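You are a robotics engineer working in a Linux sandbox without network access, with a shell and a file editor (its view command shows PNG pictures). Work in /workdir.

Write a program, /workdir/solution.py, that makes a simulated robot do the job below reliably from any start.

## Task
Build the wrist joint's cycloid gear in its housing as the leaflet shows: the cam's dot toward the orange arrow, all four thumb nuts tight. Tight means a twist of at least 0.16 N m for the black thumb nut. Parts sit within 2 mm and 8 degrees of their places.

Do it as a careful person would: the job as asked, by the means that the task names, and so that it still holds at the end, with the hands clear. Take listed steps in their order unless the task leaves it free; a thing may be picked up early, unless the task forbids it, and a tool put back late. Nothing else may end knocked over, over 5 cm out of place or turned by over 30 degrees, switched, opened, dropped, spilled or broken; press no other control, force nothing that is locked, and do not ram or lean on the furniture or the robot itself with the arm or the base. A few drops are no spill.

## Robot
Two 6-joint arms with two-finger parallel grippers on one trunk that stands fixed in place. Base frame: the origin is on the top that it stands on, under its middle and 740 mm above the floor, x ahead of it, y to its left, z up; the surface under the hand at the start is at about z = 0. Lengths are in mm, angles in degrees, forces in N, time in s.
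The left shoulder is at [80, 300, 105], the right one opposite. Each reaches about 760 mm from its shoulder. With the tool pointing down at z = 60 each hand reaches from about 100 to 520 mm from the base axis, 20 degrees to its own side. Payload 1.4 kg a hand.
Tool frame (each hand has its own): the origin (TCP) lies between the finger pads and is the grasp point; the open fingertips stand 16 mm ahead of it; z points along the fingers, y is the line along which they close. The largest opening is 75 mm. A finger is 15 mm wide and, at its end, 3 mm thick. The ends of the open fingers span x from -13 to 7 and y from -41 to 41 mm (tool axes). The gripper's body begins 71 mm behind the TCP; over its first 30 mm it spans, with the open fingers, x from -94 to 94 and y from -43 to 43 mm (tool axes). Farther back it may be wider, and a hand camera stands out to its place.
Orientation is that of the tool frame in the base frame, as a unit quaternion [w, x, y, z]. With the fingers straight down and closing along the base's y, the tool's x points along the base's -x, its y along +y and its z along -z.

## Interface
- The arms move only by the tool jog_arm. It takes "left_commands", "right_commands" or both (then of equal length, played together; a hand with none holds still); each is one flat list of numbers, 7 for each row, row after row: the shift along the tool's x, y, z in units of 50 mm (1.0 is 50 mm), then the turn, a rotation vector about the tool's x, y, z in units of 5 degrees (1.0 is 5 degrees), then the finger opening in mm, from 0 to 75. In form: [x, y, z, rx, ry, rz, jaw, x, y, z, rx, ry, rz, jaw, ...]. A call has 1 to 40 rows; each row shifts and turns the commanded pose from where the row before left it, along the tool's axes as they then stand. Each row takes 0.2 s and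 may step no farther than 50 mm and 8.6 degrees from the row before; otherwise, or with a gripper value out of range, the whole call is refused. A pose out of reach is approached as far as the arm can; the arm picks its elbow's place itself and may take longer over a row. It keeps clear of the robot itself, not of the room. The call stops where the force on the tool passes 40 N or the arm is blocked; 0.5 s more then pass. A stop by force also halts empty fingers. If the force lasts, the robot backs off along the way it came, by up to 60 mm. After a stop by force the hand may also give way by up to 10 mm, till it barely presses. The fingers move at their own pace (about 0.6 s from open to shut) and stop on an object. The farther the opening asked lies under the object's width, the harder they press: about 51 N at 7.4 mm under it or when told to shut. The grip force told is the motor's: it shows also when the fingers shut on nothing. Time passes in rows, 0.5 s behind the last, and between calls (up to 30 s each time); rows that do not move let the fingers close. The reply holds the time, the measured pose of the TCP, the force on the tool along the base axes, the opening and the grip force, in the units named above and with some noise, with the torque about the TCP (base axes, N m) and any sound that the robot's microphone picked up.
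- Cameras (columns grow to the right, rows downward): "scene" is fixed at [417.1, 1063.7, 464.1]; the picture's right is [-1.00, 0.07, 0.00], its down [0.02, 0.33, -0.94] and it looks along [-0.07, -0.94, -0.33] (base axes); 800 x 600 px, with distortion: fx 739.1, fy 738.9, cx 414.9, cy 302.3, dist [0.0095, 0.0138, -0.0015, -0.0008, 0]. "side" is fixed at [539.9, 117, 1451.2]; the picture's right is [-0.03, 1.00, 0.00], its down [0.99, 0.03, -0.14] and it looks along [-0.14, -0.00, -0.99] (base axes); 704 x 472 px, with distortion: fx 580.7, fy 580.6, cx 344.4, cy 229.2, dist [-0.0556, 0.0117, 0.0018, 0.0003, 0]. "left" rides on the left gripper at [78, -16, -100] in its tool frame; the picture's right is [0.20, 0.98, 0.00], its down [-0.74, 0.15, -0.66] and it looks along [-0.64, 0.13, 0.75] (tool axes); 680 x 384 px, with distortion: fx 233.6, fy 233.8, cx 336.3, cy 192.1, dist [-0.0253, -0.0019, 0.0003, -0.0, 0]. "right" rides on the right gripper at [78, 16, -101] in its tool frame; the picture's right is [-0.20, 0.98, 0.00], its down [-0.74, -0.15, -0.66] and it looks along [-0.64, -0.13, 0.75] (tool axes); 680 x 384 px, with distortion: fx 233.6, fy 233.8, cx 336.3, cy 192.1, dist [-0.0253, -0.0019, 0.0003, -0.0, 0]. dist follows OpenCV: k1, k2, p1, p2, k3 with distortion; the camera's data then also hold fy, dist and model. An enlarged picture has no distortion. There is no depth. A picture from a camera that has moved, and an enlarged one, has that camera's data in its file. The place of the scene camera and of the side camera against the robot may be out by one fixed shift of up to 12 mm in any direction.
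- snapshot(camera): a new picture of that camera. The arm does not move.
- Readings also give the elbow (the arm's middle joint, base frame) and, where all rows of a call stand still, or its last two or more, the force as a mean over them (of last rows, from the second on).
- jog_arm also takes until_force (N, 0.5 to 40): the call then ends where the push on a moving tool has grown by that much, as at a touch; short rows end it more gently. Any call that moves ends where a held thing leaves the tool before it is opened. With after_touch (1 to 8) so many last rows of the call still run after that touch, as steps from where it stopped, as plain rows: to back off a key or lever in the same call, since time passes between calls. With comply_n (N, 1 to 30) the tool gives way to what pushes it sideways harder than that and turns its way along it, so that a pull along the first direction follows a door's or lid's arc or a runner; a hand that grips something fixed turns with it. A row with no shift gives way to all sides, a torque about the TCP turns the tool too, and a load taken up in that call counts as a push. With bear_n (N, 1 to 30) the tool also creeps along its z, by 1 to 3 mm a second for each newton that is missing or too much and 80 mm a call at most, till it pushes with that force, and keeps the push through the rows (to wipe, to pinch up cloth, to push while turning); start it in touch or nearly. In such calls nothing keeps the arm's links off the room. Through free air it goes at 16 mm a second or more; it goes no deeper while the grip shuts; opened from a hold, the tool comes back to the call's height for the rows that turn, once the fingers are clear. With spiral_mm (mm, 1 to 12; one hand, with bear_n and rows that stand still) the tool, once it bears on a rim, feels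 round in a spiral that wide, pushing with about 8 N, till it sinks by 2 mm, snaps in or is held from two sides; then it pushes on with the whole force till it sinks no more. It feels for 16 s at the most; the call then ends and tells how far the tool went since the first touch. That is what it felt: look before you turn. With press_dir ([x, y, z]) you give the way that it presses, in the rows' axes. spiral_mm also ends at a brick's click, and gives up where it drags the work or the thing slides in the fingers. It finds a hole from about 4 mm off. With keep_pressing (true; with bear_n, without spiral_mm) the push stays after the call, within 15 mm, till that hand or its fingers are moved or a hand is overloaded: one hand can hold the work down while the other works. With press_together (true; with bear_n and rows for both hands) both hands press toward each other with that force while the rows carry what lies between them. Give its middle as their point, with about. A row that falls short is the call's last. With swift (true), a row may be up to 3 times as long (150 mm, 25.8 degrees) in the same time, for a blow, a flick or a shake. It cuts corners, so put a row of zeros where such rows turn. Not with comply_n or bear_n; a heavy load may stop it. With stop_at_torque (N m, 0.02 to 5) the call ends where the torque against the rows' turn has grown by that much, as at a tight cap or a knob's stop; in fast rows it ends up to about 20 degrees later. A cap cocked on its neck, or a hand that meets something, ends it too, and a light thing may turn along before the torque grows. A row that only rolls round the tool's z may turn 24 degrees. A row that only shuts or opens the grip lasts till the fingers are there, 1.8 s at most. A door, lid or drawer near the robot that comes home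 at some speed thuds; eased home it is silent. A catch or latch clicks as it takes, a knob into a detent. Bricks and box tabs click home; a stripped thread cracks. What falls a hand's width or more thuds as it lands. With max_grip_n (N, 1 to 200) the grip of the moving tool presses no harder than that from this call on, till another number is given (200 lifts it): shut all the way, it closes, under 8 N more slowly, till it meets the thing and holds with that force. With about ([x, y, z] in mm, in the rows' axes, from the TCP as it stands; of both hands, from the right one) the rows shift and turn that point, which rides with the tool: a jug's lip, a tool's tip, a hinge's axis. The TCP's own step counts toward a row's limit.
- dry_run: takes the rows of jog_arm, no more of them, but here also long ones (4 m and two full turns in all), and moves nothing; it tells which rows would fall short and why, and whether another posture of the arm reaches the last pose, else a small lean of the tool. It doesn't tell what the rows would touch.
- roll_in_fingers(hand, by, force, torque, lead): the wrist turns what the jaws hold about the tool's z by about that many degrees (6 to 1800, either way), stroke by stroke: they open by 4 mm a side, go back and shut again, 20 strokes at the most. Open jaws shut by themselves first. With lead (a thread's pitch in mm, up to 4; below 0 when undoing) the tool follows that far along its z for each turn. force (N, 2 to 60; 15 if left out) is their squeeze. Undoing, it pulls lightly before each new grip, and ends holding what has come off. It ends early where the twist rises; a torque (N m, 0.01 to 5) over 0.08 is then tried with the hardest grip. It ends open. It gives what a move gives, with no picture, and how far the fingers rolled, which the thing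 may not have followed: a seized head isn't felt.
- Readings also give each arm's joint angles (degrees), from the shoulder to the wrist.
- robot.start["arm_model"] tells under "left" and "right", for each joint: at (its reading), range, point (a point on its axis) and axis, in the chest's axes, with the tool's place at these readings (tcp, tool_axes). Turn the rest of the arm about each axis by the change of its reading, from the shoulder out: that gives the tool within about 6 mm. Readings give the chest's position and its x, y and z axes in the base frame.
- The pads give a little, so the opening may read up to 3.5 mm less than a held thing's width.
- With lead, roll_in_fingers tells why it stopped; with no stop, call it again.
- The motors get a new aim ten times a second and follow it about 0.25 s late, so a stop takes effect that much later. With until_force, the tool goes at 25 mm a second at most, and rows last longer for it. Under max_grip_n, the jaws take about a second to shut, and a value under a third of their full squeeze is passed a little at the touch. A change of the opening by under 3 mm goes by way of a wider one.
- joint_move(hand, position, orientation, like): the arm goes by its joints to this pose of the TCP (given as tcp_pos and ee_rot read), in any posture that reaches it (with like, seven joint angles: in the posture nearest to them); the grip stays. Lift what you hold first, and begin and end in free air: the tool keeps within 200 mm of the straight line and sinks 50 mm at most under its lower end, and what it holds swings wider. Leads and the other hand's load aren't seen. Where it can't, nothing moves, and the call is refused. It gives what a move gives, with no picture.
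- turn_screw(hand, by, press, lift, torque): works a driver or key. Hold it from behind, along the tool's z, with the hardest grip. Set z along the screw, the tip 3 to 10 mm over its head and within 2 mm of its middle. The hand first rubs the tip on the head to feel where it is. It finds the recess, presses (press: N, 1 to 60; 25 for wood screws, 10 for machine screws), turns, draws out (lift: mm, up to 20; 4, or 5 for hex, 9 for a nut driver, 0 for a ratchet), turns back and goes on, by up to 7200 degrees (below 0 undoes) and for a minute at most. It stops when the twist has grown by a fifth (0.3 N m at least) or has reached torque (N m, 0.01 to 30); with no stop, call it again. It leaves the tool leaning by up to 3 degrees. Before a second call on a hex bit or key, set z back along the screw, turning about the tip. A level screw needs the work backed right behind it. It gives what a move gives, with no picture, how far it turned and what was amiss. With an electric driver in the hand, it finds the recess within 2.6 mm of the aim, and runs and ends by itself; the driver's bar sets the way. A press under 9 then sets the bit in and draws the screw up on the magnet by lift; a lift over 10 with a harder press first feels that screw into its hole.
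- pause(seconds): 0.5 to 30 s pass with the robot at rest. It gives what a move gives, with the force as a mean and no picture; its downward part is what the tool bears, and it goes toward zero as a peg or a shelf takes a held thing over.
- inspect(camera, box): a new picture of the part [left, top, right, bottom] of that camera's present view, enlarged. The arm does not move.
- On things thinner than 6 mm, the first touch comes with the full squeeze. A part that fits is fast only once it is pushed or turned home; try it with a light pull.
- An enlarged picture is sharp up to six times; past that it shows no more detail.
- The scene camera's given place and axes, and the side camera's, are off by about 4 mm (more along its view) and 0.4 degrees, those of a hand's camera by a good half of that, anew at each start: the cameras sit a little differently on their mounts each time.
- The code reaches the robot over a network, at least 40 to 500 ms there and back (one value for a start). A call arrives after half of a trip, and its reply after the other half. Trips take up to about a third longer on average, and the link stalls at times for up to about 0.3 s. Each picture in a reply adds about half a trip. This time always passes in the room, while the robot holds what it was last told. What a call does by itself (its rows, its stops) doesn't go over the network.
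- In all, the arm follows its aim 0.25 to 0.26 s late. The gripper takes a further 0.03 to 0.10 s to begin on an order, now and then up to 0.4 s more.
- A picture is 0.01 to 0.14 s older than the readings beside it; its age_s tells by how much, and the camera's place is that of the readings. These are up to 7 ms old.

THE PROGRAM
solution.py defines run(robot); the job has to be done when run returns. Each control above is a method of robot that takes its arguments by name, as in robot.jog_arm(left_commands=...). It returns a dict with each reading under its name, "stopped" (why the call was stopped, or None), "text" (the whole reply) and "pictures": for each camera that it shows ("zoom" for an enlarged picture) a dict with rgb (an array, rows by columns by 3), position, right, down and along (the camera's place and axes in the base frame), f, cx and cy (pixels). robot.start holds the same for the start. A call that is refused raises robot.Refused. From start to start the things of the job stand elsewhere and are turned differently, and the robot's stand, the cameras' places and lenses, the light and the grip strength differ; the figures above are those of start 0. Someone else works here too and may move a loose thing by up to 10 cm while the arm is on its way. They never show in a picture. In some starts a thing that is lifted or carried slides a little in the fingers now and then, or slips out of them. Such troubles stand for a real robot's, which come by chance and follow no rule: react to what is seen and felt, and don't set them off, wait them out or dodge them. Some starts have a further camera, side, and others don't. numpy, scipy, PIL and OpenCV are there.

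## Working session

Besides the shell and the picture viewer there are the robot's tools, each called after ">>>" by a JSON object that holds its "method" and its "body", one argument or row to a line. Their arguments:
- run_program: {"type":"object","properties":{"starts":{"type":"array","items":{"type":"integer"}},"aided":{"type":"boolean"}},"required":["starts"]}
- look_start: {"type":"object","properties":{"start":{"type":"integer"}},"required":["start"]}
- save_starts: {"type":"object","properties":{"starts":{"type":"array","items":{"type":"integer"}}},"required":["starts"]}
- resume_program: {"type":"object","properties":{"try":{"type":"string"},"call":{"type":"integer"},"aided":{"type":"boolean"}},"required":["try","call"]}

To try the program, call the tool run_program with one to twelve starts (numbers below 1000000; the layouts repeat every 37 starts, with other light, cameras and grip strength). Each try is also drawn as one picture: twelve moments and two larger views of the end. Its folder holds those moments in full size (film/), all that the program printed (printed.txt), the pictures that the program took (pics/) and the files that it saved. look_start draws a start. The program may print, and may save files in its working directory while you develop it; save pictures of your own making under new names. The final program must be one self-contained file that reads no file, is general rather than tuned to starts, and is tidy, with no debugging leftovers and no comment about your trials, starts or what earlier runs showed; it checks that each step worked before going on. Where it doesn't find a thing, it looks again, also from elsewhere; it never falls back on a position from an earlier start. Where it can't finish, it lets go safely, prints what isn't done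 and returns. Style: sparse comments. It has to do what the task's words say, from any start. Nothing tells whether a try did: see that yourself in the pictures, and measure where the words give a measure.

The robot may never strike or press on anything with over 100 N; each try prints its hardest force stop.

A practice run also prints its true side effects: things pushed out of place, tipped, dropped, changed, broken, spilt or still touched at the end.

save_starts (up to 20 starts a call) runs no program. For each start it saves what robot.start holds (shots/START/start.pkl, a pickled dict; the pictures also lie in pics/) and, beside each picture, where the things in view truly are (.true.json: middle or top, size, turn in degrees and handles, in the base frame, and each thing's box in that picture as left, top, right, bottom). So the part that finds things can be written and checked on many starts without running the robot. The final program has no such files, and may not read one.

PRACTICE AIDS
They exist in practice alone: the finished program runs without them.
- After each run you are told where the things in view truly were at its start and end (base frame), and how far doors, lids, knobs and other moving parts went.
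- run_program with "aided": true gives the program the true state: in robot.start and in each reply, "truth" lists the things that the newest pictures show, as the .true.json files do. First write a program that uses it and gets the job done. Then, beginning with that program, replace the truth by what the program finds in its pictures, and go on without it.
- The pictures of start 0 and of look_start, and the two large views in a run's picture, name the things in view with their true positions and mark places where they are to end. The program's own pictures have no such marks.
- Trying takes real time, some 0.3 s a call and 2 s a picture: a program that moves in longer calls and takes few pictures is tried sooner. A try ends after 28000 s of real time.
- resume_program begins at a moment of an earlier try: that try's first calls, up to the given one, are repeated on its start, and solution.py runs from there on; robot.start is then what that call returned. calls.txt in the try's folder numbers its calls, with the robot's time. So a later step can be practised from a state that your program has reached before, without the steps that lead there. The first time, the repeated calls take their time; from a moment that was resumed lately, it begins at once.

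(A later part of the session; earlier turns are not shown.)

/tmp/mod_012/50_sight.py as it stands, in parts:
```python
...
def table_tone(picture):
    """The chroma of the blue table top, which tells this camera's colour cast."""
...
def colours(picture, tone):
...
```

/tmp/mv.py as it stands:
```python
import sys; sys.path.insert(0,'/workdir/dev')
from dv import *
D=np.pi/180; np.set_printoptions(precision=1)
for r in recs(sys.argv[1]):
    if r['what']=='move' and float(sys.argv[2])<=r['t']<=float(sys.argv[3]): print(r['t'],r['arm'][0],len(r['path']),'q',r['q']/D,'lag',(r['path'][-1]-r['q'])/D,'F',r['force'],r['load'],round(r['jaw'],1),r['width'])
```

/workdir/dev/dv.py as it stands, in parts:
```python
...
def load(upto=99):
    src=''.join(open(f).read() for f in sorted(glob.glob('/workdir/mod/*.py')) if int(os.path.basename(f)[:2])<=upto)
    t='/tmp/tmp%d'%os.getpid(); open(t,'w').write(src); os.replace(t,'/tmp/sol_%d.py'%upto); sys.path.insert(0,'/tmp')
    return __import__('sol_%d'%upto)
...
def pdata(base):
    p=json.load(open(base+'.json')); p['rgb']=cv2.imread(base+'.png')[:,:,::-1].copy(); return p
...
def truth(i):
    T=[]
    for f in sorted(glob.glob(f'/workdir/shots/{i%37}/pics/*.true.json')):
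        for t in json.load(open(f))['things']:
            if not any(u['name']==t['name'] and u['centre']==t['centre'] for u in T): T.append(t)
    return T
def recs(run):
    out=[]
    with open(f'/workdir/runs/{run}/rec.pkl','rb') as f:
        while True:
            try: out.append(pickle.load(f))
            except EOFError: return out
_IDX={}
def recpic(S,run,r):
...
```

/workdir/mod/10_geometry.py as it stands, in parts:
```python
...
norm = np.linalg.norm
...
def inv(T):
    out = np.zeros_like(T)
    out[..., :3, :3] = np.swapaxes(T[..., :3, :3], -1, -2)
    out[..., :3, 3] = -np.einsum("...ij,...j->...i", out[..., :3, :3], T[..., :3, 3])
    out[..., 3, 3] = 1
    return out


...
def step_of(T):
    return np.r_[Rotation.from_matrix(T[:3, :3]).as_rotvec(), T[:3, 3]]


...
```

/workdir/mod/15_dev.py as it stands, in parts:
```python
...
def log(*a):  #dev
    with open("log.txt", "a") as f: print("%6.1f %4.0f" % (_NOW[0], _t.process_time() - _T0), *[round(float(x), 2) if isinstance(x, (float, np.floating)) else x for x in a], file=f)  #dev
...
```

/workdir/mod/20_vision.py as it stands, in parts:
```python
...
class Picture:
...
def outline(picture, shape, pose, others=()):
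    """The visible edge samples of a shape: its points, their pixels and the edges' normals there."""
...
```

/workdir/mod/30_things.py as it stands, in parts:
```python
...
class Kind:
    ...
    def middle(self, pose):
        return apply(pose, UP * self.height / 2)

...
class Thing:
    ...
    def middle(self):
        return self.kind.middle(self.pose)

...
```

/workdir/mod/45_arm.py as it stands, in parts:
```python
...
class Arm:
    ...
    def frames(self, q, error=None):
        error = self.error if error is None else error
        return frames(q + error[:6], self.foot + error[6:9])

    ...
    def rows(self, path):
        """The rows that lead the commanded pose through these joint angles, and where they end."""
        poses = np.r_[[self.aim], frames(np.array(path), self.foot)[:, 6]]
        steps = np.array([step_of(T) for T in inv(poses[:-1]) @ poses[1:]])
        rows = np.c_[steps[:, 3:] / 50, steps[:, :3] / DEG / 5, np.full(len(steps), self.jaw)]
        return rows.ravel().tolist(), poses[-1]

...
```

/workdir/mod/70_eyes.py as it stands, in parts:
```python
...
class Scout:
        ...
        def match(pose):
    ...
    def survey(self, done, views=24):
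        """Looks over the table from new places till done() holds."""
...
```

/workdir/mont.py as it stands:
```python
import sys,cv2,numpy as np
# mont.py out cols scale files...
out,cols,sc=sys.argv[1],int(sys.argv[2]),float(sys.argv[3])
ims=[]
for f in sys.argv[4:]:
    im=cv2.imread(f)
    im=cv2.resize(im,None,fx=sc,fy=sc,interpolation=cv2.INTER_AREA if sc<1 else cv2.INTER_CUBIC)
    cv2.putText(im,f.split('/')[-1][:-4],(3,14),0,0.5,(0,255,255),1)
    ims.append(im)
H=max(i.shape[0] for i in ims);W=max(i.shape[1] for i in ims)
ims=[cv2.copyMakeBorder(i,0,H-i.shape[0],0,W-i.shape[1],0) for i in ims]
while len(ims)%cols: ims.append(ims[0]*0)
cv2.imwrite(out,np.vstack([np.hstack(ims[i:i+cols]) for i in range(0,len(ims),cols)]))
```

```bash
cd /workdir && grep -E 'STATE|TROUBLE|LOST|PLAN|press|pulled|  !|SITS|STUCK' runs/016_start34/log.txt | cut -c1-150 | tail -45 | grep -v 'SITS roller' | head -30; echo; grep -E 'press|pulled' runs/016_start28/log.txt | head -4 | cut -c1-150
```

```text
 495.2  199 PLAN roller 5 0.83 True 10.0
 528.6  206 PLAN roller 6 0.8 True 10.0
 565.2  211 PLAN roller 7 1.79 True 10.0
 596.7  214 STUCK roller (0, 0)
 614.4  217 STATE roller
 614.4  218 PLAN disc 0 inf False 10.0
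 627.5  220   press [ 0.77  0.16 -1.7 ] [-0.2  0.7  1. ]
 630.6  220   pulled [-52.98  16.26 -11.25] [0.9 0.2 0.2] [-52.23  17.22   0.  ]
 632.2  221 PLAN disc 0 6.27 False 10.0
 636.5  222 LOST disc [675.93  92.43   0.  ]
 641.3  226 PLAN disc 0 inf False 10.0
 657.6  229   press [ 0.44 -0.02 -1.75] [ 0.2 -0.9  0.3]
 660.6  229   pulled [-52.21  16.18 -11.22] [ 0.8 -0.7 -0.6] [-52.21  17.3    0.  ]
 662.2  230 PLAN disc 0 8.69 False 10.0
 666.4  231 LOST disc [675.53  89.4    0.  ]
 671.0  231 LOST roller [597.71 273.26   0.  ]
 671.0  231 LOST flange [251.69  84.36   0.  ]
 671.0  235 PLAN disc 0 inf False 10.0
 688.9  237   press [ 1.38 -1.52 -1.36] [ 0.6  0.1 -1.2]
 691.9  237   pulled [-51.96  14.39 -11.02] [ 1.2  0.2 -0.8] [-52.22  17.28   0.  ]
 693.6  238 PLAN disc 0 10.75 False 10.0
 697.4  239 LOST disc [675.34  88.63   0.  ]
 703.0  242 PLAN disc 0 inf False 10.0
 720.9  245   press [-0.54 -0.05 -1.76] [-1.4  0.   0.4]
 724.0  245   pulled [-53.2   17.33 -10.12] [ 1.3 -0.3 -0.5] [-52.11  17.6    0.  ]
 725.6  246 PLAN disc 0 5.95 False 10.0
 729.6  247 LOST disc [673.5   94.05   0.  ]
 735.0  251 PLAN disc 0 inf False 10.0
 750.0  253   press [ 1.31 -1.14 -2.15] [-1.6  0.8  1.1]
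 753.0  253   pulled [-52.13  14.65 -11.11] [ 2.  -0.1  0.1] [-52.19  17.36   0.  ]

 945.9  227   press [ 1.25 -0.55 -1.5 ] [-4.3 -0.4  1. ]
 949.3  227   pulled [-54.11  -9.46 -10.61] [ 2.4  1.1 -1.4] [-54.19  -9.4    0.  ]
 991.2  241   press [ 0.64 -0.32 -1.43] [-1.7 -0.7  0.6]
 994.6  241   pulled [-53.86  -8.51 -11.07] [ 1.8  0.3 -0.5] [-54.21  -9.31   0.  ]
```

```bash
cd /workdir && ls runs/016_start7/film | head -20; python3 mont.py v/a.png 2 1 runs/016_start7/ov_41[2456]_*.jpg; cat > /tmp/a.py <<'E'
import sys; sys.path.insert(0,'dev')
from dv import *
D=np.pi/180; np.set_printoptions(precision=1)
for r in recs('016_start7'):
    if r['what']=='move' and 1754<=r['t']<=1755: print(r['path'][[0,3,6,9,12,15,18,21,24,27,30]]/D)
E
python3 /tmp/a.py; python3 /tmp/mv.py 016_start7 1660 1747 | grep ' r 31'
```

```text
00_0s.png
01_60s.png
02_110s.png
03_196s.png
04_303s.png
05_470s.png
06_645s.png
07_884s.png
08_1093s.png
09_1354s.png
10_1583s.png
11_1887s.png
[[  33.3    1.3  102.1   75.6    9.6  109.1]
 [  33.2    1.2  102.2   74.1   10.   100.9]
 [  33.2    0.8  102.6   69.5    9.9   76.6]
 [  33.6    0.4  103.1   65.3    8.    52.8]
 [  34.2    0.2  103.4   62.3    4.6   29.5]
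 [  35.     0.1  103.6   60.8    0.5    6.6]
 [  35.8    0.1  103.5   61.2   -3.9  -16.2]
 [  36.5    0.3  103.2   63.4   -7.8  -39.3]
 [  37.     0.6  102.8   67.1  -10.6  -62.9]
 [  37.2    0.9  102.4   71.6  -11.8  -87.2]
 [  37.1    1.4  102.    76.2  -11.  -111.8]]
1677.7 r 31 q [  36.     1.2  101.7   76.6  -11.3 -112.9] lag [ 1.2  0.1 -0.1  0.   0.4  1.2] F [ 1.3  1.6 -0.1] None 33.1 33.7
1697.9 r 31 q [  35.8    1.2  101.8   76.4  -11.3 -113.2] lag [ 1.4  0.2 -0.2  0.1  0.3  1.5] F [0.8 1.4 1.6] None 33.1 33.7
1717.0 r 31 q [  35.5    1.3  102.    76.2  -11.2 -113.4] lag [ 1.6  0.1 -0.3  0.2  0.2  1.6] F [-0.7 -0.4  0.1] None 33.1 32.7
1734.7 r 31 q [  35.6    1.3  101.8   76.3  -11.2 -113.2] lag [ 1.4  0.1 -0.   0.1  0.2  1.4] F [1.  0.4 1. ] None 33.1 32.9
```

View /workdir/v/a.png

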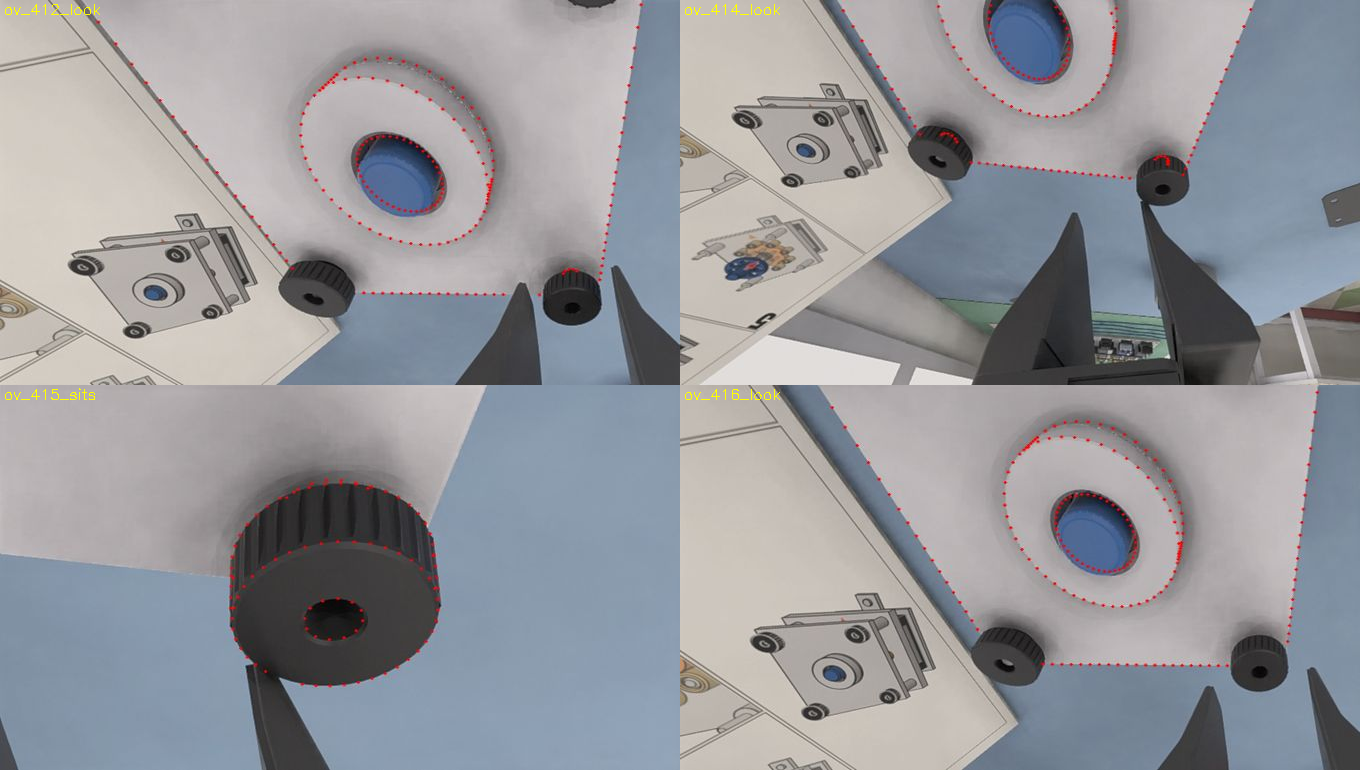

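```bash
cd /workdir && cat > /tmp/a.py <<'E'
import sys; sys.path.insert(0,'dev')
from dv import *
S=load(45); D=np.pi/180; np.set_printoptions(precision=2)
R=[r for r in recs(sys.argv[1]) if r['what']=='move' and r['arm']==sys.argv[2] and abs(r['jaw']-r['width'])<2]
for k in range(0,len(R),25):
    c=R[k:k+25]; A=S.frames(np.array([r['path'][-1] for r in c]),np.zeros(3))[:,6]; B=S.frames(np.array([r['q'] for r in c]),np.zeros(3))[:,6]
    rot=np.array([S.step_of(a@S.inv(b))[:3] for a,b in zip(A,B)])/D
    print(c[0]['t'],np.median([(r['path'][-1]-r['q'])/D for r in c],0),np.median((A-B)[:,:3,3],0),np.median(rot,0))
E
python3 /tmp/a.py 016_start7 right; grep -h -o 'joints allow.*' -r runs/00[45]*/printed.txt | head -3
```

```text
5.4 [ 0.05 -0.08  0.4  -0.34  0.1   0.03] [-0.18 -0.23 -1.33] [-0.04 -0.05 -0.02]
250.3 [ 0.12  0.13  0.33 -0.44  0.1   0.07] [-0.27  0.04 -2.04] [-0.05 -0.05  0.06]
367.3 [ 0.15  0.32 -0.02 -0.22  0.1   0.12] [-0.15  1.05 -2.74] [-0.12 -0.03 -0.01]
487.9 [ 0.    0.2   0.23 -0.36  0.07  0.04] [ 0.46 -0.19 -1.73] [-0.08 -0.08 -0.05]
644.6 [-0.    0.24  0.05 -0.04 -0.06  0.03] [ 0.09  0.33 -1.72] [0.04 0.24 0.03]
760.0 [-0.06  0.36 -0.23  0.16  0.03  0.01] [ 0.43 -0.35 -1.12] [-0.11  0.06 -0.07]
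821.1 [ 0.07  0.26 -0.    0.08  0.1   0.11] [-0.    0.34 -1.64] [-0.01  0.21 -0.15]
897.3 [ 0.01  0.07 -0.3   0.27  0.01  0.05] [-0.23  0.44 -0.28] [0.05 0.14 0.03]
994.0 [ 0.32  0.02 -0.13  0.12 -0.09  0.31] [-1.82  1.7   0.09] [-0.01  0.23  0.02]
1098.4 [ 0.76 -0.04  0.28 -0.26  0.04  0.91] [-3.71  3.7  -1.08] [-0.02  0.22 -0.12]
1203.0 [ 0.73 -1.07  1.59 -1.13  0.09  0.96] [-4.12  4.09  0.33] [ 0.08 -0.16 -0.08]
1286.5 [ 0.76 -1.08  1.36 -0.81  0.22  0.88] [-4.24  3.85  1.16] [-0.05 -0.17 -0.08]
1377.9 [ 0.64 -0.93  1.28 -0.72  0.18  0.78] [-4.39  2.63  0.9 ] [-0.01 -0.09 -0.05]
1477.6 [ 0.94 -0.66  0.54  0.01  0.29  1.11] [-4.02  3.04  0.94] [-0.24 -0.13 -0.13]
1593.3 [ 1.28 -0.22  0.01  0.01  0.21  1.35] [-3.94  4.58  0.57] [-0.22  0.04 -0.05]
1717.0 [ 1.59 -0.12  0.42 -0.2   0.34  2.06] [-5.27  5.02 -0.86] [-0.38 -0.14 -0.24]
1808.9 [ 1.91 -0.26  0.79 -0.39  0.05  2.37] [-6.84  6.93 -1.21] [-0.1   0.01 -0.31]
1884.8 [ 3.85 -1.17  0.65  0.21  3.17  2.63] [-7.17  6.61  0.13] [-0.   -0.24 -0.27]
```

```bash
cd /workdir && cat > /tmp/a.py <<'E'
import sys; sys.path.insert(0,'dev')
from dv import *
S=load(45); D=np.pi/180; np.set_printoptions(precision=1)
R=[r for r in recs('016_start7') if r['what']=='move' and r['arm']=='right']
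def f(r):
    A=S.frames(r['path'][-1],np.zeros(3))[6]; B=S.frames(r['q'],np.zeros(3))[6]; return (A-B)[:3,3]
for r in R:
    if 968<r['t']<1025: print(r['t'],len(r['path']),round(r['jaw']),f(r),r['force'],B if 0 else S.frames(r['q'],np.zeros(3))[6][:3,3])
print([(int(r['t']),*np.round(f(r)[:2]).astype(int).tolist()) for r in R if r['t']>1025 and r['jaw']>30 and len(r['path'])>15])
E
python3 /tmp/a.py
```

```text
968.7 1 30 [0.9 0.5 1. ] [-0.8  0.1  0.9] [299.4  93.1 134.2]
970.2 4 30 [0.2 0.6 3.4] [-0.1 -0.4 -0.1] [300.   92.5 153.5]
971.5 3 30 [0.5 0.5 3.1] [-0.2  0.1 -1.7] [299.9  92.7 168.9]
976.5 15 33 [-0.7  1.7 -0.6] [-0.7 -0.9 -0.2] [313.  242.7 154.6]
979.1 4 33 [-0.9  1.2  2.1] [ 1.7 -0.2  0.4] [312.3 243.1 125.7]
980.0 1 33 [-0.2  0.7  3.2] [-0.2 -0.7 -0.9] [310.8 244.5 126.3]
980.9 1 33 [-0.   0.7  3.4] [-1.3 -0.7 -1.3] [311.1 244.3 127.3]
982.0 1 15 [0.8 1.9 3.4] [-0.8 -0.4  0.3] [310.3 243.1 127.3]
986.6 20 15 [ 1.   0.2 -2.2] [0.1 0.6 0.2] [309.1 246.1 127. ]
991.9 23 33 [-1.6  2.1 -0.3] [2.7 1.6 0.7] [313.  242.2 129.1]
994.0 1 33 [-1.5  1.  -0.9] [-0.6  0.7 -1. ] [312.9 242.9 128.4]
995.0 1 33 [-1.8  1.1  1.3] [-2.3 -1.2 -1. ] [312.1 243.7 125.5]
995.9 1 33 [-0.9 -0.1  0.7] [-1.8 -1.4 -0.1] [310.6 245.1 127.7]
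996.8 1 33 [-0.6 -0.6  1.1] [0.5 0.9 0.6] [311.  244.6 127.2]
998.0 1 15 [ 0.4 -0.1  1.4] [-1.6 -1.6 -0.2] [310.  244.1 126.9]
1002.7 20 15 [ 0.4  0.6 -1.6] [-2.1 -1.  -1. ] [309.7 245.4 126.1]
1008.0 23 33 [-0.9  1.5 -0.3] [ 0.2  1.  -0.1] [312.4 242.4 128.8]
1010.1 1 33 [-1.3  1.  -1.7] [-0.5  0.   0.2] [312.8 242.9 128.6]
1011.0 1 33 [-1.6  1.3 -0.5] [0.5 0.  0.4] [312.1 243.3 126. ]
1012.1 1 15 [-0.3  2.3 -0.9] [2.2 1.6 1.6] [310.8 242.3 126.4]
1016.8 20 15 [ 1.6 -0.2 -1.5] [-1.1  0.6  0.3] [308.6 246.1 125.4]
1022.1 23 33 [-2.8  1.9  0.1] [2.4 2.6 0.6] [314.4 241.9 127.8]
1024.4 2 33 [-2.2  1.4  0.6] [2.9 3.1 0.3] [314.2 241.9 126. ]
[(1036, -1, 2), (1051, -3, 2), (1067, -2, 2), (1083, -3, 2), (1098, -2, 3), (1112, -3, 4), (1128, -4, 3), (1143, -3, 4), (1159, -4, 4), (1179, -4, 4), (1200, -4, 4), (1220, -4, 2), (1235, -3, 3), (1250, -4, 4), (1267, -3, 2), (1282, -4, 3), (1297, -3, 3), (1312, -4, 4), (1327, -3, 3), (1342, -4, 4), (1358, -3, 3), (1373, -4, 2), (1388, -3, 2), (1404, -3, 2), (1419, -4, 2), (1434, -3, 2), (1459, -4, 3), (1477, -4, 2), (1496, -4, 3), (1514, -5, 2), (1533, -4, 3), (1552, -4, 3), (1571, -4, 2), (1589, -4, 3), (1613, -3, 4), (1641, -4, 3), (1677, -3, 4), (1697, -4, 4), (1717, -5, 5), (1734, -5, 5), (1754, 1, -25), (1786, 2, -3), (1804, -23, -13), (1823, -5, -27), (1854, -2, -24), (1884, -7, 7)]
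```

```bash
cd /workdir && for s in 18 32; do echo == $s; grep -E 'STATE|TROUBLE|LOST|PLAN thu|blob black|  !|SLID|put ' runs/016_start$s/log.txt | awk '/STATE bearing/{p=1} p' | cut -c1-170 | awk '!(/can be got/ && n++>0) && !(/PLAN.*inf/ && m++>1)'; done; python3 - <<'E'
import pickle,numpy as np
np.set_printoptions(precision=0,suppress=True)
for s in (18,32,5):
    d,arms,room,things=pickle.load(open(f'runs/016_start{s}/survey.state','rb'))
    print(s,len(things),[(n[:3],p[:2,3]) for n,p,_ in things if n in('thumb nut',)],room['housing'][:2,3])
E
```

```text
== 18
 921.9  261 STATE bearing
 926.6  263 blob black [515.77 -31.63   9.  ] 0.67 None
 959.8  268 STATE cover
 959.8  269 PLAN thumb nut 0 1.55 True 10.0
 990.4  274 PLAN thumb nut 1 0.75 True 10.0
 996.1  276 blob black [ 746.23 -150.42    9.  ] 0.57 None
1008.5  276 TROUBLE the thumb nut has left the fingers
1009.4  276   ! stopped in row 1 (right hand): the held thing left the tool; the commanded pose is now the measured one
1010.3  276 TROUBLE the right arm was stopped: stopped in row 1 (right hand): the held thing left the tool; the commanded pose is now the measured one
1011.2  276 LOST thumb nut [ 478.58 -375.41   45.13]
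1011.2  278 PLAN thumb nut 1 3.54 True 10.0
1014.8  281 blob black [ 708.4  -578.88    9.  ] 0.14 cam
1043.3  287   SLID [-0.17 -0.25  0.32  0.12  1.14 -0.39]
1065.6  293 PLAN thumb nut 2 inf False 10.0
1065.6  293 TROUBLE no thumb nut can be got at
1065.6  294 PLAN thumb nut 2 inf False 10.0
== 32
 694.2  222 STATE bearing
 699.4  225 blob black [ 765.11 -130.43    9.  ] 0.09 None
 729.2  230 STATE cover
 729.2  230 PLAN thumb nut 0 7.93 False 10.0
 759.5  237   put thumb nut [225.  -0.   0.] 0.0 off [ 1.73 -4.46  1.88]
 762.2  238 PLAN thumb nut 0 1.56 True 10.0
 794.3  243 PLAN thumb nut 1 1.55 True 10.0
 798.5  244 blob black [ 604.47 -124.44    9.  ] 0.35 None
 798.5  244 blob black [ 738.28 -533.59    9.  ] 0.17 None
 837.0  254 PLAN thumb nut 2 5.96 False 10.0
 860.8  261   SLID [-0.25  0.02 -0.24  1.07 -0.68 -1.47]
 865.5  261   put thumb nut [ 450. -325.    0.] 0.0 off [ 0.65 -0.11 -1.  ]
 868.2  262 PLAN thumb nut 2 1.47 True 10.0
 871.4  264 blob black [528.38 -56.77   9.  ] 0.18 None
 900.9  271 PLAN thumb nut 3 inf False 10.0
 900.9  271 TROUBLE no thumb nut can be got at
 900.9  272 PLAN thumb nut 3 inf False 10.0
18 17 [('thu', array([ 484., -370.])), ('thu', array([ 385., -260.])), ('thu', array([ 645., -423.])), ('thu', array([ 343., -313.])), ('thu', array([ 769., -142.]))] [373. -68.]
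32 17 [('thu', array([ 604., -312.])), ('thu', array([ 706., -359.])), ('thu', array([466., -12.])), ('thu', array([ 788., -141.]))] [375. -68.]
5 20 [('thu', array([262., 121.])), ('thu', array([448.,  -0.])), ('thu', array([ 616., -177.])), ('thu', array([266., 133.])), ('thu', array([291., -55.]))] [370. 141.]
```

```bash
cd /workdir && cat > dev/fp.py <<'E'
from dv import *
import re
S=load(); D=S.DEG
NAMES={'eccentric cam':'cam','bronze roller':'roller','cycloid disc':'disc','output flange':'flange','ball bearing':'bearing','gear cover':'cover','black thumb nut':'thumb nut'}
out=[]
for run in sys.argv[1:]:
    L=int(run.split('start')[1]); T=truth(L); R={r['n']:r for r in recs(run) if r['what']=='show'}
    cur=[]
    for l in open(f'/workdir/runs/{run}/log.txt'):
        m=re.match(r'\s*([\d.]+)\s+\d+\s+ident (.*) (\d+) ([\d.]+) (\d+) \[.*\] \S+ (\d+)',l)
        if m: cur.append((m[2],int(m[3]),float(m[4]),int(m[5]),int(m[6]))); continue
        m=re.match(r'\s*([\d.]+)\s+\d+ blob (\w+) \[(.*)\] (\S+) (.*)',l)
        if m and cur:
            name=m[5]; c=max([c for c in cur if name in('None',c[0])],key=lambda c:c[2]-.04*bool(c[1])); r=R[c[4]]
            k=next(k for k in S.KINDS if k.name==c[0]); mid=k.middle(r['pose'])
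            d=min([np.linalg.norm(mid[:2]-t['centre'][:2]) for t in T if NAMES[t['name']]==c[0]])
            out.append(dict(run=run,t=float(m[1]),name=name,c=c,size=float(m[4]),d=d,mid=mid,r=r,far=np.linalg.norm(r['place'][:3,3]-mid)))
        cur=[]
pickle.dump(out,open('/tmp/fp.pkl','wb'))
acc=[o for o in out if o['name']!='None']; good=[o for o in acc if o['d']<10 and o['c'][1]==0]
print(len(out),len(acc),len(good),'good q',np.percentile([o['c'][2] for o in good],[0,5,25,50]),'size',np.percentile([o['size'] for o in good],[0,5,25,50]),'far',np.percentile([o['far'] for o in good],[50,90,100]))
for o in acc:
    if not(o['d']<10 and o['c'][1]==0): print(o['run'],o['t'],o['c'],o['size'],round(o['d']),o['mid'].round(),round(o['far']))
print('missed',[(o['run'][9:],o['c'],round(o['far'])) for o in out if o['name']=='None' and o['d']<15])
E
cd dev && python3 fp.py $(cd ../runs; ls -d 016*)
```

```text
384 135 114 good q [0.71 0.8  0.87 0.93] size [0.08 0.12 0.39 0.88] far [397.09 513.96 619.96]
016_start18 133.0 ('thumb nut', 0, 0.89, 94, 35) 1.26 149 [ 385. -260.   11.] 422
016_start18 191.7 ('thumb nut', 0, 0.69, 90, 64) 0.24 153 [ 343. -313.   13.] 302
016_start18 766.4 ('disc', 0, 0.79, 410, 234) 0.72 30 [216. -78.  14.] 334
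016_start18 1014.8 ('cam', 90, 0.81, 121, 308) 0.14 625 [ 740. -607.    9.] 334
016_start28 223.9 ('thumb nut', 0, 0.84, 99, 73) 1.0 178 [ 657. -328.    8.] 469
016_start28 759.8 ('disc', 0, 0.87, 374, 203) 0.59 34 [ 217. -119.   14.] 237
016_start28 979.8 ('thumb nut', 0, 0.78, 69, 272) 0.47 176 [ 657. -318.    7.] 206
016_start32 191.8 ('thumb nut', 0, 0.76, 104, 95) 0.86 225 [ 788. -141.    8.] 537
016_start32 578.5 ('flange', 0, 0.87, 252, 222) 0.53 83 [ 207. -192.   22.] 152
016_start34 178.2 ('thumb nut', 0, 0.82, 101, 42) 0.96 165 [ 304. -267.    8.] 523
016_start34 221.5 ('roller', 0, 0.94, 102, 63) 0.93 10 [435. 143.   2.] 399
016_start34 221.5 ('roller', 0, 0.89, 71, 66) 0.34 14 [583. 281.   6.] 396
016_start34 221.5 ('disc', 0, 0.76, 236, 67) 0.36 12 [724.  81.   3.] 595
016_start34 500.5 ('flange', 0, 0.9, 308, 167) 0.81 67 [227. 147.  19.] 173
016_start34 671.0 ('thumb nut', 0, 0.73, 89, 220) 0.93 12 [158. -20.   7.] 523
016_start5 147.2 ('cam', 90, 0.74, 87, 52) 0.09 225 [364. 208.   9.] 331
016_start5 160.2 ('thumb nut', 0, 0.8, 103, 63) 1.08 243 [ 616. -177.    8.] 556
016_start5 194.8 ('thumb nut', 0, 0.88, 84, 73) 0.72 12 [266. 133.   6.] 455
016_start5 194.8 ('cam', 0, 0.84, 85, 78) 0.77 11 [274.  14.   6.] 561
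016_start5 206.1 ('thumb nut', 0, 0.7, 81, 85) 0.21 10 [291. -55.   7.] 533
016_start7 151.5 ('thumb nut', 0, 0.83, 100, 46) 1.08 69 [ 664. -376.    6.] 427
missed [('18', ('thumb nut', 0, 0.6, 78, 304), 445), ('34', ('cover', 0, 0.63, 229, 47), 385), ('34', ('cover', 0, 0.94, 124, 59), 321), ('34', ('cover', 0, 0.76, 93, 62), 361), ('34', ('roller', 0, 0.63, 108, 65), 479), ('34', ('disc', 0, 0.8, 157, 123), 437), ('5', ('flange', 0, 0.95, 60, 265), 591), ('5', ('flange', 0, 0.92, 111, 268), 609), ('5', ('flange', 0, 0.95, 113, 330), 599), ('7', ('cover', 0, 0.82, 123, 38), 526)]
```

```bash
cd /workdir/dev && cat > fp2.py <<'E'
from dv import *
S=load(); D=S.DEG
out=pickle.load(open('/tmp/fp.pkl','rb')); rows=[]
for o in out:
    r=o['r']; p=recpic(S,o['run'],r); k=next(k for k in S.KINDS if k.name==o['c'][0])
    import dv; f=dv._IDX[o['run']][r['key']]; n=int(os.path.basename(f).split('_')[0])
    ws=[w for w in glob.glob(os.path.dirname(f)+'/*t.json') if int(os.path.basename(w).split('_')[0])<n]
    w=S.Picture(pdata(max(ws,key=lambda w:int(os.path.basename(w).split('_')[0]))[:-5])); w.place=p.place
    m=S.colours(p,S.table_tone(w))
    pts,uv,_=S.outline(p,k.shape,r['pose'])
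    if len(uv)<8: continue
    hull=cv2.convexHull(uv.astype(np.int32)); ins=cv2.fillConvexPoly(np.zeros(p.rgb.shape[:2],'u1'),hull,1)
    a=np.sqrt(ins.sum())/6; di=cv2.distanceTransform(ins,cv2.DIST_L2,3); do=cv2.distanceTransform(1-ins,cv2.DIST_L2,3)
    core=di>a/3; ring=(do>a/2)&(do<1.5*a)
    if not core.any(): continue
    rows.append((o['c'][0],o['c'][1],o['c'][2],o['d']<15,m[k.colour][core].mean(),m['table'][core].mean(),m[k.colour][ring].mean(),m['table'][ring].mean(),o['run'][9:],o['t'],o['name']))
pickle.dump(rows,open('/tmp/fp2.pkl','wb'))
for k in S.KINDS:
    X=np.array([r[4:8] for r in rows if r[0]==k.name and r[3] and r[2]>.68])
    print(k.name,len(X),'in',np.percentile(X[:,0],[0,10,50]),'tab in',np.percentile(X[:,1],[50,100]),'ring',np.percentile(X[:,2],[50,90,100]),'tab ring',np.percentile(X[:,3],[0,10,50]))
for r in rows:
    if not r[3] and r[2]>.66: print(r[:3],np.array(r[4:8]),r[8:])
E
python3 fp2.py
```

```text
cam 8 in [0.73 0.81 0.95] tab in [0. 0.] ring [0.   0.01 0.02] tab ring [0.84 0.94 1.  ]
roller 52 in [0.63 0.94 0.99] tab in [0. 0.] ring [0.   0.01 0.29] tab ring [0.69 0.93 1.  ]
disc 14 in [0.67 0.7  0.82] tab in [0.03 0.11] ring [0. 0. 0.] tab ring [0.62 0.83 1.  ]
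flange 9 in [0.86 0.89 0.93] tab in [0.06 0.1 ] ring [0.   0.05 0.23] tab ring [0.76 0.88 1.  ]
bearing 13 in [0.21 0.27 0.31] tab in [0.26 0.39] ring [0. 0. 0.] tab ring [0.99 1.   1.  ]
cover 9 in [0.41 0.53 0.86] tab in [0.   0.02] ring [0.07 0.21 0.26] tab ring [0.64 0.65 0.78]
thumb nut 23 in [0.61 0.76 1.  ] tab in [0. 0.] ring [0.01 0.04 0.09] tab ring [0.76 0.91 0.99]
('thumb nut', 0, 0.89) [1. 0. 0. 1.] ('18', 133.0, 'thumb nut')
('thumb nut', 0, 0.69) [0.37 0.24 0.11 0.46] ('18', 191.7, 'thumb nut')
('disc', 0, 0.79) [0.82 0.   0.   1.  ] ('18', 766.4, 'disc')
('cam', 90, 0.81) [0.5  0.   0.18 0.  ] ('18', 1014.8, 'cam')
('cam', 90, 0.8) [0.87 0.13 0.14 0.87] ('28', 164.9, 'None')
('thumb nut', 0, 0.84) [1.   0.   0.04 0.99] ('28', 223.9, 'thumb nut')
('disc', 0, 0.87) [0.8  0.01 0.   0.94] ('28', 759.8, 'disc')
('thumb nut', 0, 0.78) [0.78 0.   0.01 1.  ] ('28', 979.8, 'thumb nut')
('thumb nut', 0, 0.76) [1.   0.   0.02 0.99] ('32', 191.8, 'thumb nut')
('cam', 0, 0.73) [1.   0.   0.97 0.02] ('32', 504.1, 'None')
('flange', 0, 0.87) [0.9 0.  0.  1. ] ('32', 578.5, 'flange')
('thumb nut', 0, 0.76) [0.99 0.   0.44 0.53] ('32', 699.4, 'None')
('thumb nut', 90, 0.71) [0.07 0.65 0.32 0.22] ('34', 178.2, 'None')
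('thumb nut', 0, 0.82) [1.   0.   0.1  0.97] ('34', 178.2, 'thumb nut')
('flange', 0, 0.93) [0.9  0.   0.01 0.99] ('34', 298.4, 'None')
('cam', 0, 0.7) [0.21 0.   0.35 0.05] ('34', 421.4, 'None')
('flange', 0, 0.9) [0.92 0.   0.   1.  ] ('34', 500.5, 'flange')
('cam', 90, 0.74) [0.01 0.   0.11 0.54] ('5', 147.2, 'cam')
('thumb nut', 0, 0.8) [1. 0. 0. 1.] ('5', 160.2, 'thumb nut')
('thumb nut', 0, 0.83) [1.   0.   0.01 1.  ] ('7', 151.5, 'thumb nut')
```

```bash
cd /workdir && wc -l mod/*.py && cat build.sh && cat /tmp/ed.py && cat mod/10_geometry.py mod/15_dev.py mod/30_things.py
```

```text
    99 mod/10_geometry.py
    21 mod/15_dev.py
   257 mod/20_vision.py
   180 mod/30_things.py
   116 mod/40_body.py
   228 mod/45_arm.py
    68 mod/50_sight.py
   131 mod/60_room.py
   353 mod/70_eyes.py
   175 mod/75_plan.py
   210 mod/80_hands.py
   178 mod/85_fitting.py
   127 mod/90_job.py
  2143 total
#!/bin/bash
# build.sh [final | extra.py]
cd /workdir
if [ "$1" = final ]; then cat mod/*.py | grep -v '#dev$' > solution.py; else cat mod/*.py $1 > solution.py; fi
python3 -m py_compile solution.py && wc -l solution.py
def sub(f,a,b,n=1):
    f='/workdir/mod/'+[x for x in __import__('os').listdir('/workdir/mod') if x.startswith(str(f))][0]
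    s=open(f).read(); assert s.count(a)>=1,(f,a); assert n==0 or s.count(a)==1,('many',a); open(f,'w').write(s.replace(a,b))
"""Builds the cycloid gear: cam, rollers, disc, flange, bearing, cover and four thumb nuts.

The arms are calibrated on the housing with their own cameras. Every part is found by colour, measured
by fitting its edges, checked in the fingers, set in with a light push and looked at again afterwards.
Lengths are in mm and angles in radians; poses are 4 x 4 matrices.
"""
from dataclasses import dataclass
from itertools import product

import cv2
import numpy as np
from scipy.linalg import block_diag
from scipy.sparse.csgraph import dijkstra
from scipy.spatial.transform import Rotation

DEG = np.pi / 180
UP = np.array([0.0, 0.0, 1.0])
norm = np.linalg.norm


class Trouble(Exception):
    """A step did not work out."""


# ---------------------------------------------------------------- geometry

def spin(axis, angle):
    angle = np.asarray(angle, float)
    i, j = (axis + 1) % 3, (axis + 2) % 3
    T = np.zeros(angle.shape + (4, 4))
    T[..., axis, axis] = T[..., 3, 3] = 1
    T[..., i, i] = T[..., j, j] = np.cos(angle)
    T[..., j, i] = np.sin(angle)
    T[..., i, j] = -np.sin(angle)
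    return T


def shift(x=0.0, y=0.0, z=0.0):
    x, y, z = np.broadcast_arrays(x, y, z)
    T = np.zeros(x.shape + (4, 4)) + np.eye(4)
    T[..., 0, 3], T[..., 1, 3], T[..., 2, 3] = x, y, z
    return T


def upright(x, y, z, yaw=0.0):
    return shift(x, y, z) @ spin(2, yaw)


def inv(T):
    out = np.zeros_like(T)
    out[..., :3, :3] = np.swapaxes(T[..., :3, :3], -1, -2)
    out[..., :3, 3] = -np.einsum("...ij,...j->...i", out[..., :3, :3], T[..., :3, 3])
    out[..., 3, 3] = 1
    return out


def apply(T, points):
    return np.asarray(points, float) @ T[:3, :3].T + T[:3, 3]


def motion(step):
    """The pose for a rotation vector and a shift."""
    T = shift(*step[3:6])
    T[:3, :3] = cv2.Rodrigues(np.array(step[:3], float))[0]
    return T


def step_of(T):
    return np.r_[Rotation.from_matrix(T[:3, :3]).as_rotvec(), T[:3, 3]]


def unit(v):
    return v / (norm(v, axis=-1, keepdims=True) + 1e-12)


def wrap(angle, period=2 * np.pi):
    return (angle + period / 2) % period - period / 2


def yaw_of(T):
    return np.arctan2(T[..., 1, 0] - T[..., 0, 1], T[..., 0, 0] + T[..., 1, 1])


def tilt_of(T):
    return np.arccos(np.clip(T[..., 2, 2], -1, 1))


def levelled(pose):
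    return upright(*pose[:3, 3], yaw_of(pose))


def polar(radius, angle):
    return np.stack([radius * np.cos(angle), radius * np.sin(angle)], -1)


def ring_of(count, radius, first=0.0):
    return polar(radius, first + np.arange(count) * 2 * np.pi / count)


import time as _t, pickle as _p, os as _os, zlib as _z  #dev
np.set_printoptions(precision=2, suppress=True, linewidth=250)  #dev
_T0 = _t.process_time(); _NOW = [0.0]; _N = [0]  #dev
def log(*a):  #dev
    with open("log.txt", "a") as f: print("%6.1f %4.0f" % (_NOW[0], _t.process_time() - _T0), *[round(float(x), 2) if isinstance(x, (float, np.floating)) else x for x in a], file=f)  #dev
def rec(**d):  #dev
    with open("rec.pkl", "ab") as f: _p.dump(dict(d, t=_NOW[0]), f)  #dev
def odd(reply):  #dev
    _NOW[0] = reply["time"]  #dev
    for l in reply["text"].split("\n"):  #dev
        if l.split(":")[0].replace("left_", "").replace("right_", "") not in ("time", "tcp_pos", "ee_rot", "force", "torque", "grip_width", "gripper_force", "joint angles", "elbow", "chest position", "chest axes", "mean force", "stops so far") and "joints allow" not in l: log("  !", l[:260])  #dev
def _save(s, name):  #dev
    _p.dump((s.__dict__ | {"arms": None, "room": None}, [dict(a.__dict__, robot=None, reply=None, load=None, lens=None) for a in s.arms], dict(housing=s.room.housing, leaflet=s.room.leaflet), [(t.kind.name, t.pose, t.seat) for t in s.room.things]), open(name + ".state", "wb")); log("STATE", name)  #dev
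def _name(shape): return next((k.name for k in KINDS if k.shape is shape), "housing" if shape is HOUSING else "closed" if shape is CLOSED_HOUSING else None)  #dev
def show(name, picture, *items):  #dev
    im = (255 * (picture.rgb[:, :, ::-1] / 255.0) ** 0.8).astype("u1").copy(); _N[0] += 1  #dev
    for it, col in zip(items, [(0, 0, 255), (0, 255, 0), (255, 0, 255)] * 9):  #dev
        for u in outline(picture, *it)[1]: cv2.circle(im, tuple(int(x) for x in u * 16), 14, col, -1, cv2.LINE_AA, 4)  #dev
    it = items[0] if items else (None, None)  #dev
    rec(what="show", n=_N[0], name=name, key=_z.crc32(picture.rgb[::8, ::8].tobytes()), place=picture.place, kind=_name(it[0]), pose=it[1], others=[(_name(s), p) for s, p in (it[2] if len(it) > 2 else []) if _name(s)], jaw=getattr(picture, "jaw", None), mount=picture.hand and picture.hand[1])  #dev
    cv2.imwrite("ov_%03d_%s.jpg" % (_N[0], name.replace(" ", "_")), im, [1, 80]); return _N[0]  #dev
# ---------------------------------------------------------------- the things of the job

# The housing's frame: origin on top of its plate, x toward the arrow, y toward the leaflet.
PLATE_HEIGHT = 56.0
ECCENTRIC = 2.5
PINS = ring_of(8, 36.3)
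STUDS = ring_of(4, 50.5 * np.sqrt(2), np.pi / 4)
DISC_PINS = ring_of(7, 18.6, np.pi / 7)
STUD_TOP = 50.15
COVER_SEAT = 30.0
NUT_SEAT = 38.0
NUT_TRAVEL = 6.5
THREAD_PITCH = 1.0


def housing_shape():
    shape = Shape()
    shape.plate(63, -12, 0)
    shape.blocks.append(box_planes([-52, -52, -PLATE_HEIGHT], [52, 52, -12]))
    arrow = [(47.5, -6, 0), (59.5, 0, 0), (47.5, 6, 0)]
    for k in range(3):
        shape.line(arrow[k - 1], arrow[k], 2.0)
    for pin in PINS:
        shape.post(3.5, 0, 14.8, pin)
        shape.circle(3.5, 0, pin)
        shape.circle(2.3, 16, pin)
    for stud in STUDS:
        shape.post(7, 0, 29.75, stud)
        shape.post(2.9, 29.75, STUD_TOP - 1, stud)
        for radius, z in ((7, 0), (7, 29.75), (2.9, 29.75), (1.95, STUD_TOP)):
            shape.circle(radius, z, stud)
    shape.post(4.75, 0, 17.4, outline=False)
    shape.post(2.8, 17.4, 27)
    shape.circle(4.75, 0, span=2.1)
    shape.circle(4.75, 17.4, span=2.1)
    shape.circle(1.6, 28)
    return shape


def roller_shape():
    shape = Shape()
    shape.post(7, 1.05, 14.95)
    for radius, z in ((7, 1.05), (5.95, 0), (4.5, 0)):
        shape.circle(radius, z)
        shape.circle(radius, 16 - z)
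    shape.circle(3.8, 15.3, side=-1)
    return shape


def cam_shape():
    shape = Shape()
    shape.post(10.5, 0, 16.1)
    shape.post(9.45, 16.1, 18, outline=False)
    shape.circle(10.5, 0)
    shape.circle(10.5, 16.1, side=1)
    shape.circle(9.45, 18)
    shape.circle(2.45, 18, (6.4, 0))
    for z in (0, 18):
        shape.circle(5.35, z, (-ECCENTRIC, 0), span=2.24)
        shape.line((-ECCENTRIC - 3.4, -4.1, z), (-ECCENTRIC - 3.4, 4.1, z), 1.5)
    return shape


def disc_shape():
    shape = Shape()
    t = (np.arange(112) + 0.5) * 2 * np.pi / 112
    out = np.c_[unit(polar(36.3, t) - polar(8 * ECCENTRIC, 8 * t)), 0 * t]
    rim = np.c_[polar(36.3, t) - polar(ECCENTRIC, 8 * t), 0 * t] - 7.63 * out
    shape.curve(rim + 10 * UP, np.cross(UP, out))
    shape.curve(rim, np.cross(UP, out), out)
    shape.circle(10.85, 10)
    shape.post(26.3, 0, 10, outline=False)
    for pin in DISC_PINS:
        shape.post(8, 0, 10, unit(pin) * 23.3, outline=False)
        shape.post(2.5, 10, 23.5, pin)
        shape.circle(2.5, 10, pin)
        shape.circle(1.5, 24.5, pin)
    return shape


def flange_shape():
    shape = Shape()
    shape.post(28, 0, 7.05)
    shape.post(12.4, 7.05, 10.9, outline=False)
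    shape.post(9.5, 10.9, 38.65)
    for radius, z in ((28, 0), (28, 7.05), (12.4, 7.05), (12.4, 10.9), (9.5, 10.9), (8.05, 40.1)):
        shape.circle(radius, z)
    for hole in DISC_PINS:
        shape.circle(5.58, 7.05, hole)
        shape.circle(5.58, 0, hole)
    return shape


def bearing_shape():
    shape = Shape()
    shape.post(18, 0.95, 9)
    for radius, z, side in ((18, 0.95, 0), (18, 9, -1), (9.77, 9.2, 1)):
        shape.circle(radius, z, side=side)
    for radius, z in ((15.73, 10), (12.07, 10), (15.73, 0), (12.07, 0)):
        shape.circle(radius, z)
    return shape


def cover_shape():
    shape = Shape()
    shape.plate(63.25, 0, 8.1)
    shape.post(24.1, 8.1, 21.9)
    for radius, z in ((24.1, 8.1), (24.1, 21.9), (11.2, 21.9)):
        shape.circle(radius, z)
    for hole in STUDS:
        shape.circle(3.35, 8.1, hole)
    return shape


def nut_shape():
    shape = Shape()
    shape.post(11.55, 6.2, 15)
    shape.post(7, 0, 6.2)
    for radius, z in ((7, 0), (3.25, 0), (7, 6.2), (11.55, 6.2), (11.35, 15), (3.25, 15)):
        shape.circle(radius, z)
    return shape


@dataclass(eq=False)
class Kind:
    name: str
    shape: Shape
    colour: str
    radius: float
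    height: float
    folds: int        # turns about its axis that leave it alike; 0 if it is round
    width: float      # between the fingers
    tips: tuple       # heights over its foot at which the fingertips may stand, the best first
    seats: list       # in the housing's frame
    mouth: float      # height of its foot over the plate where it first meets something
    lies: tuple       # tilts in degrees at which it can lie after a fall

    def lowest(self, poses):
        return (poses[..., 2, :3] @ self.shape.samples[:, :3].T).min(-1) + poses[..., 2, 3]

    def middle(self, pose):
        return apply(pose, UP * self.height / 2)

    def waist(self, pose):
        """The point of its axis that comes between the pads."""
        return apply(pose, UP * (self.tips[0] + 5))

    def resting(self, spot, tilt, heading, turn=0.0):
        pose = upright(*spot[:2], 0, heading) @ spin(1, tilt) @ upright(0, 0, -self.height / 2, turn)
        return shift(z=-self.lowest(pose)) @ pose


HOUSING = housing_shape()
CLOSED_HOUSING = housing_shape().add(cover_shape(), COVER_SEAT)
CAM = Kind("cam", cam_shape(), "black", 10.5, 18, 1, 21, (5, 9), [shift(ECCENTRIC)], 28, (90, 180))
ROLLER = Kind("roller", roller_shape(), "gold", 7, 16, 0, 14, (3.5, 7), [shift(*pin) for pin in PINS], 16, (90,))
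DISC = Kind("disc", disc_shape(), "orange", 31, 24.5, 7, 41.3, (13, 17.5), [shift(ECCENTRIC)], 18, ())
FLANGE = Kind("flange", flange_shape(), "blue", 28, 40.1, 7, 19, (22,), [shift(z=18.4)], 28, (120,))
BEARING = Kind("bearing", bearing_shape(), "red", 18, 10, 0, 36, (2,), [shift(z=29.5)], 58.5, (90,))
COVER = Kind("cover", cover_shape(), "white", 89, 21.9, 4, 48.2, (10.7,), [shift(z=COVER_SEAT)], STUD_TOP, ())
NUT = Kind("thumb nut", nut_shape(), "black", 11.6, 15, 0, 23.1, (4.5,),
           [shift(*STUDS[k], NUT_SEAT + NUT_TRAVEL) for k in (0, 2, 1, 3)], STUD_TOP, (90, 180))
KINDS = [CAM, ROLLER, DISC, FLANGE, BEARING, COVER, NUT]


@dataclass(eq=False)
class Thing:
    kind: Kind
    pose: np.ndarray
    seat: int = None
    moves: int = 0
    tight: bool = False

    def middle(self):
        return self.kind.middle(self.pose)

    def on_table(self):
        return self.kind.lowest(self.pose) < 1
```

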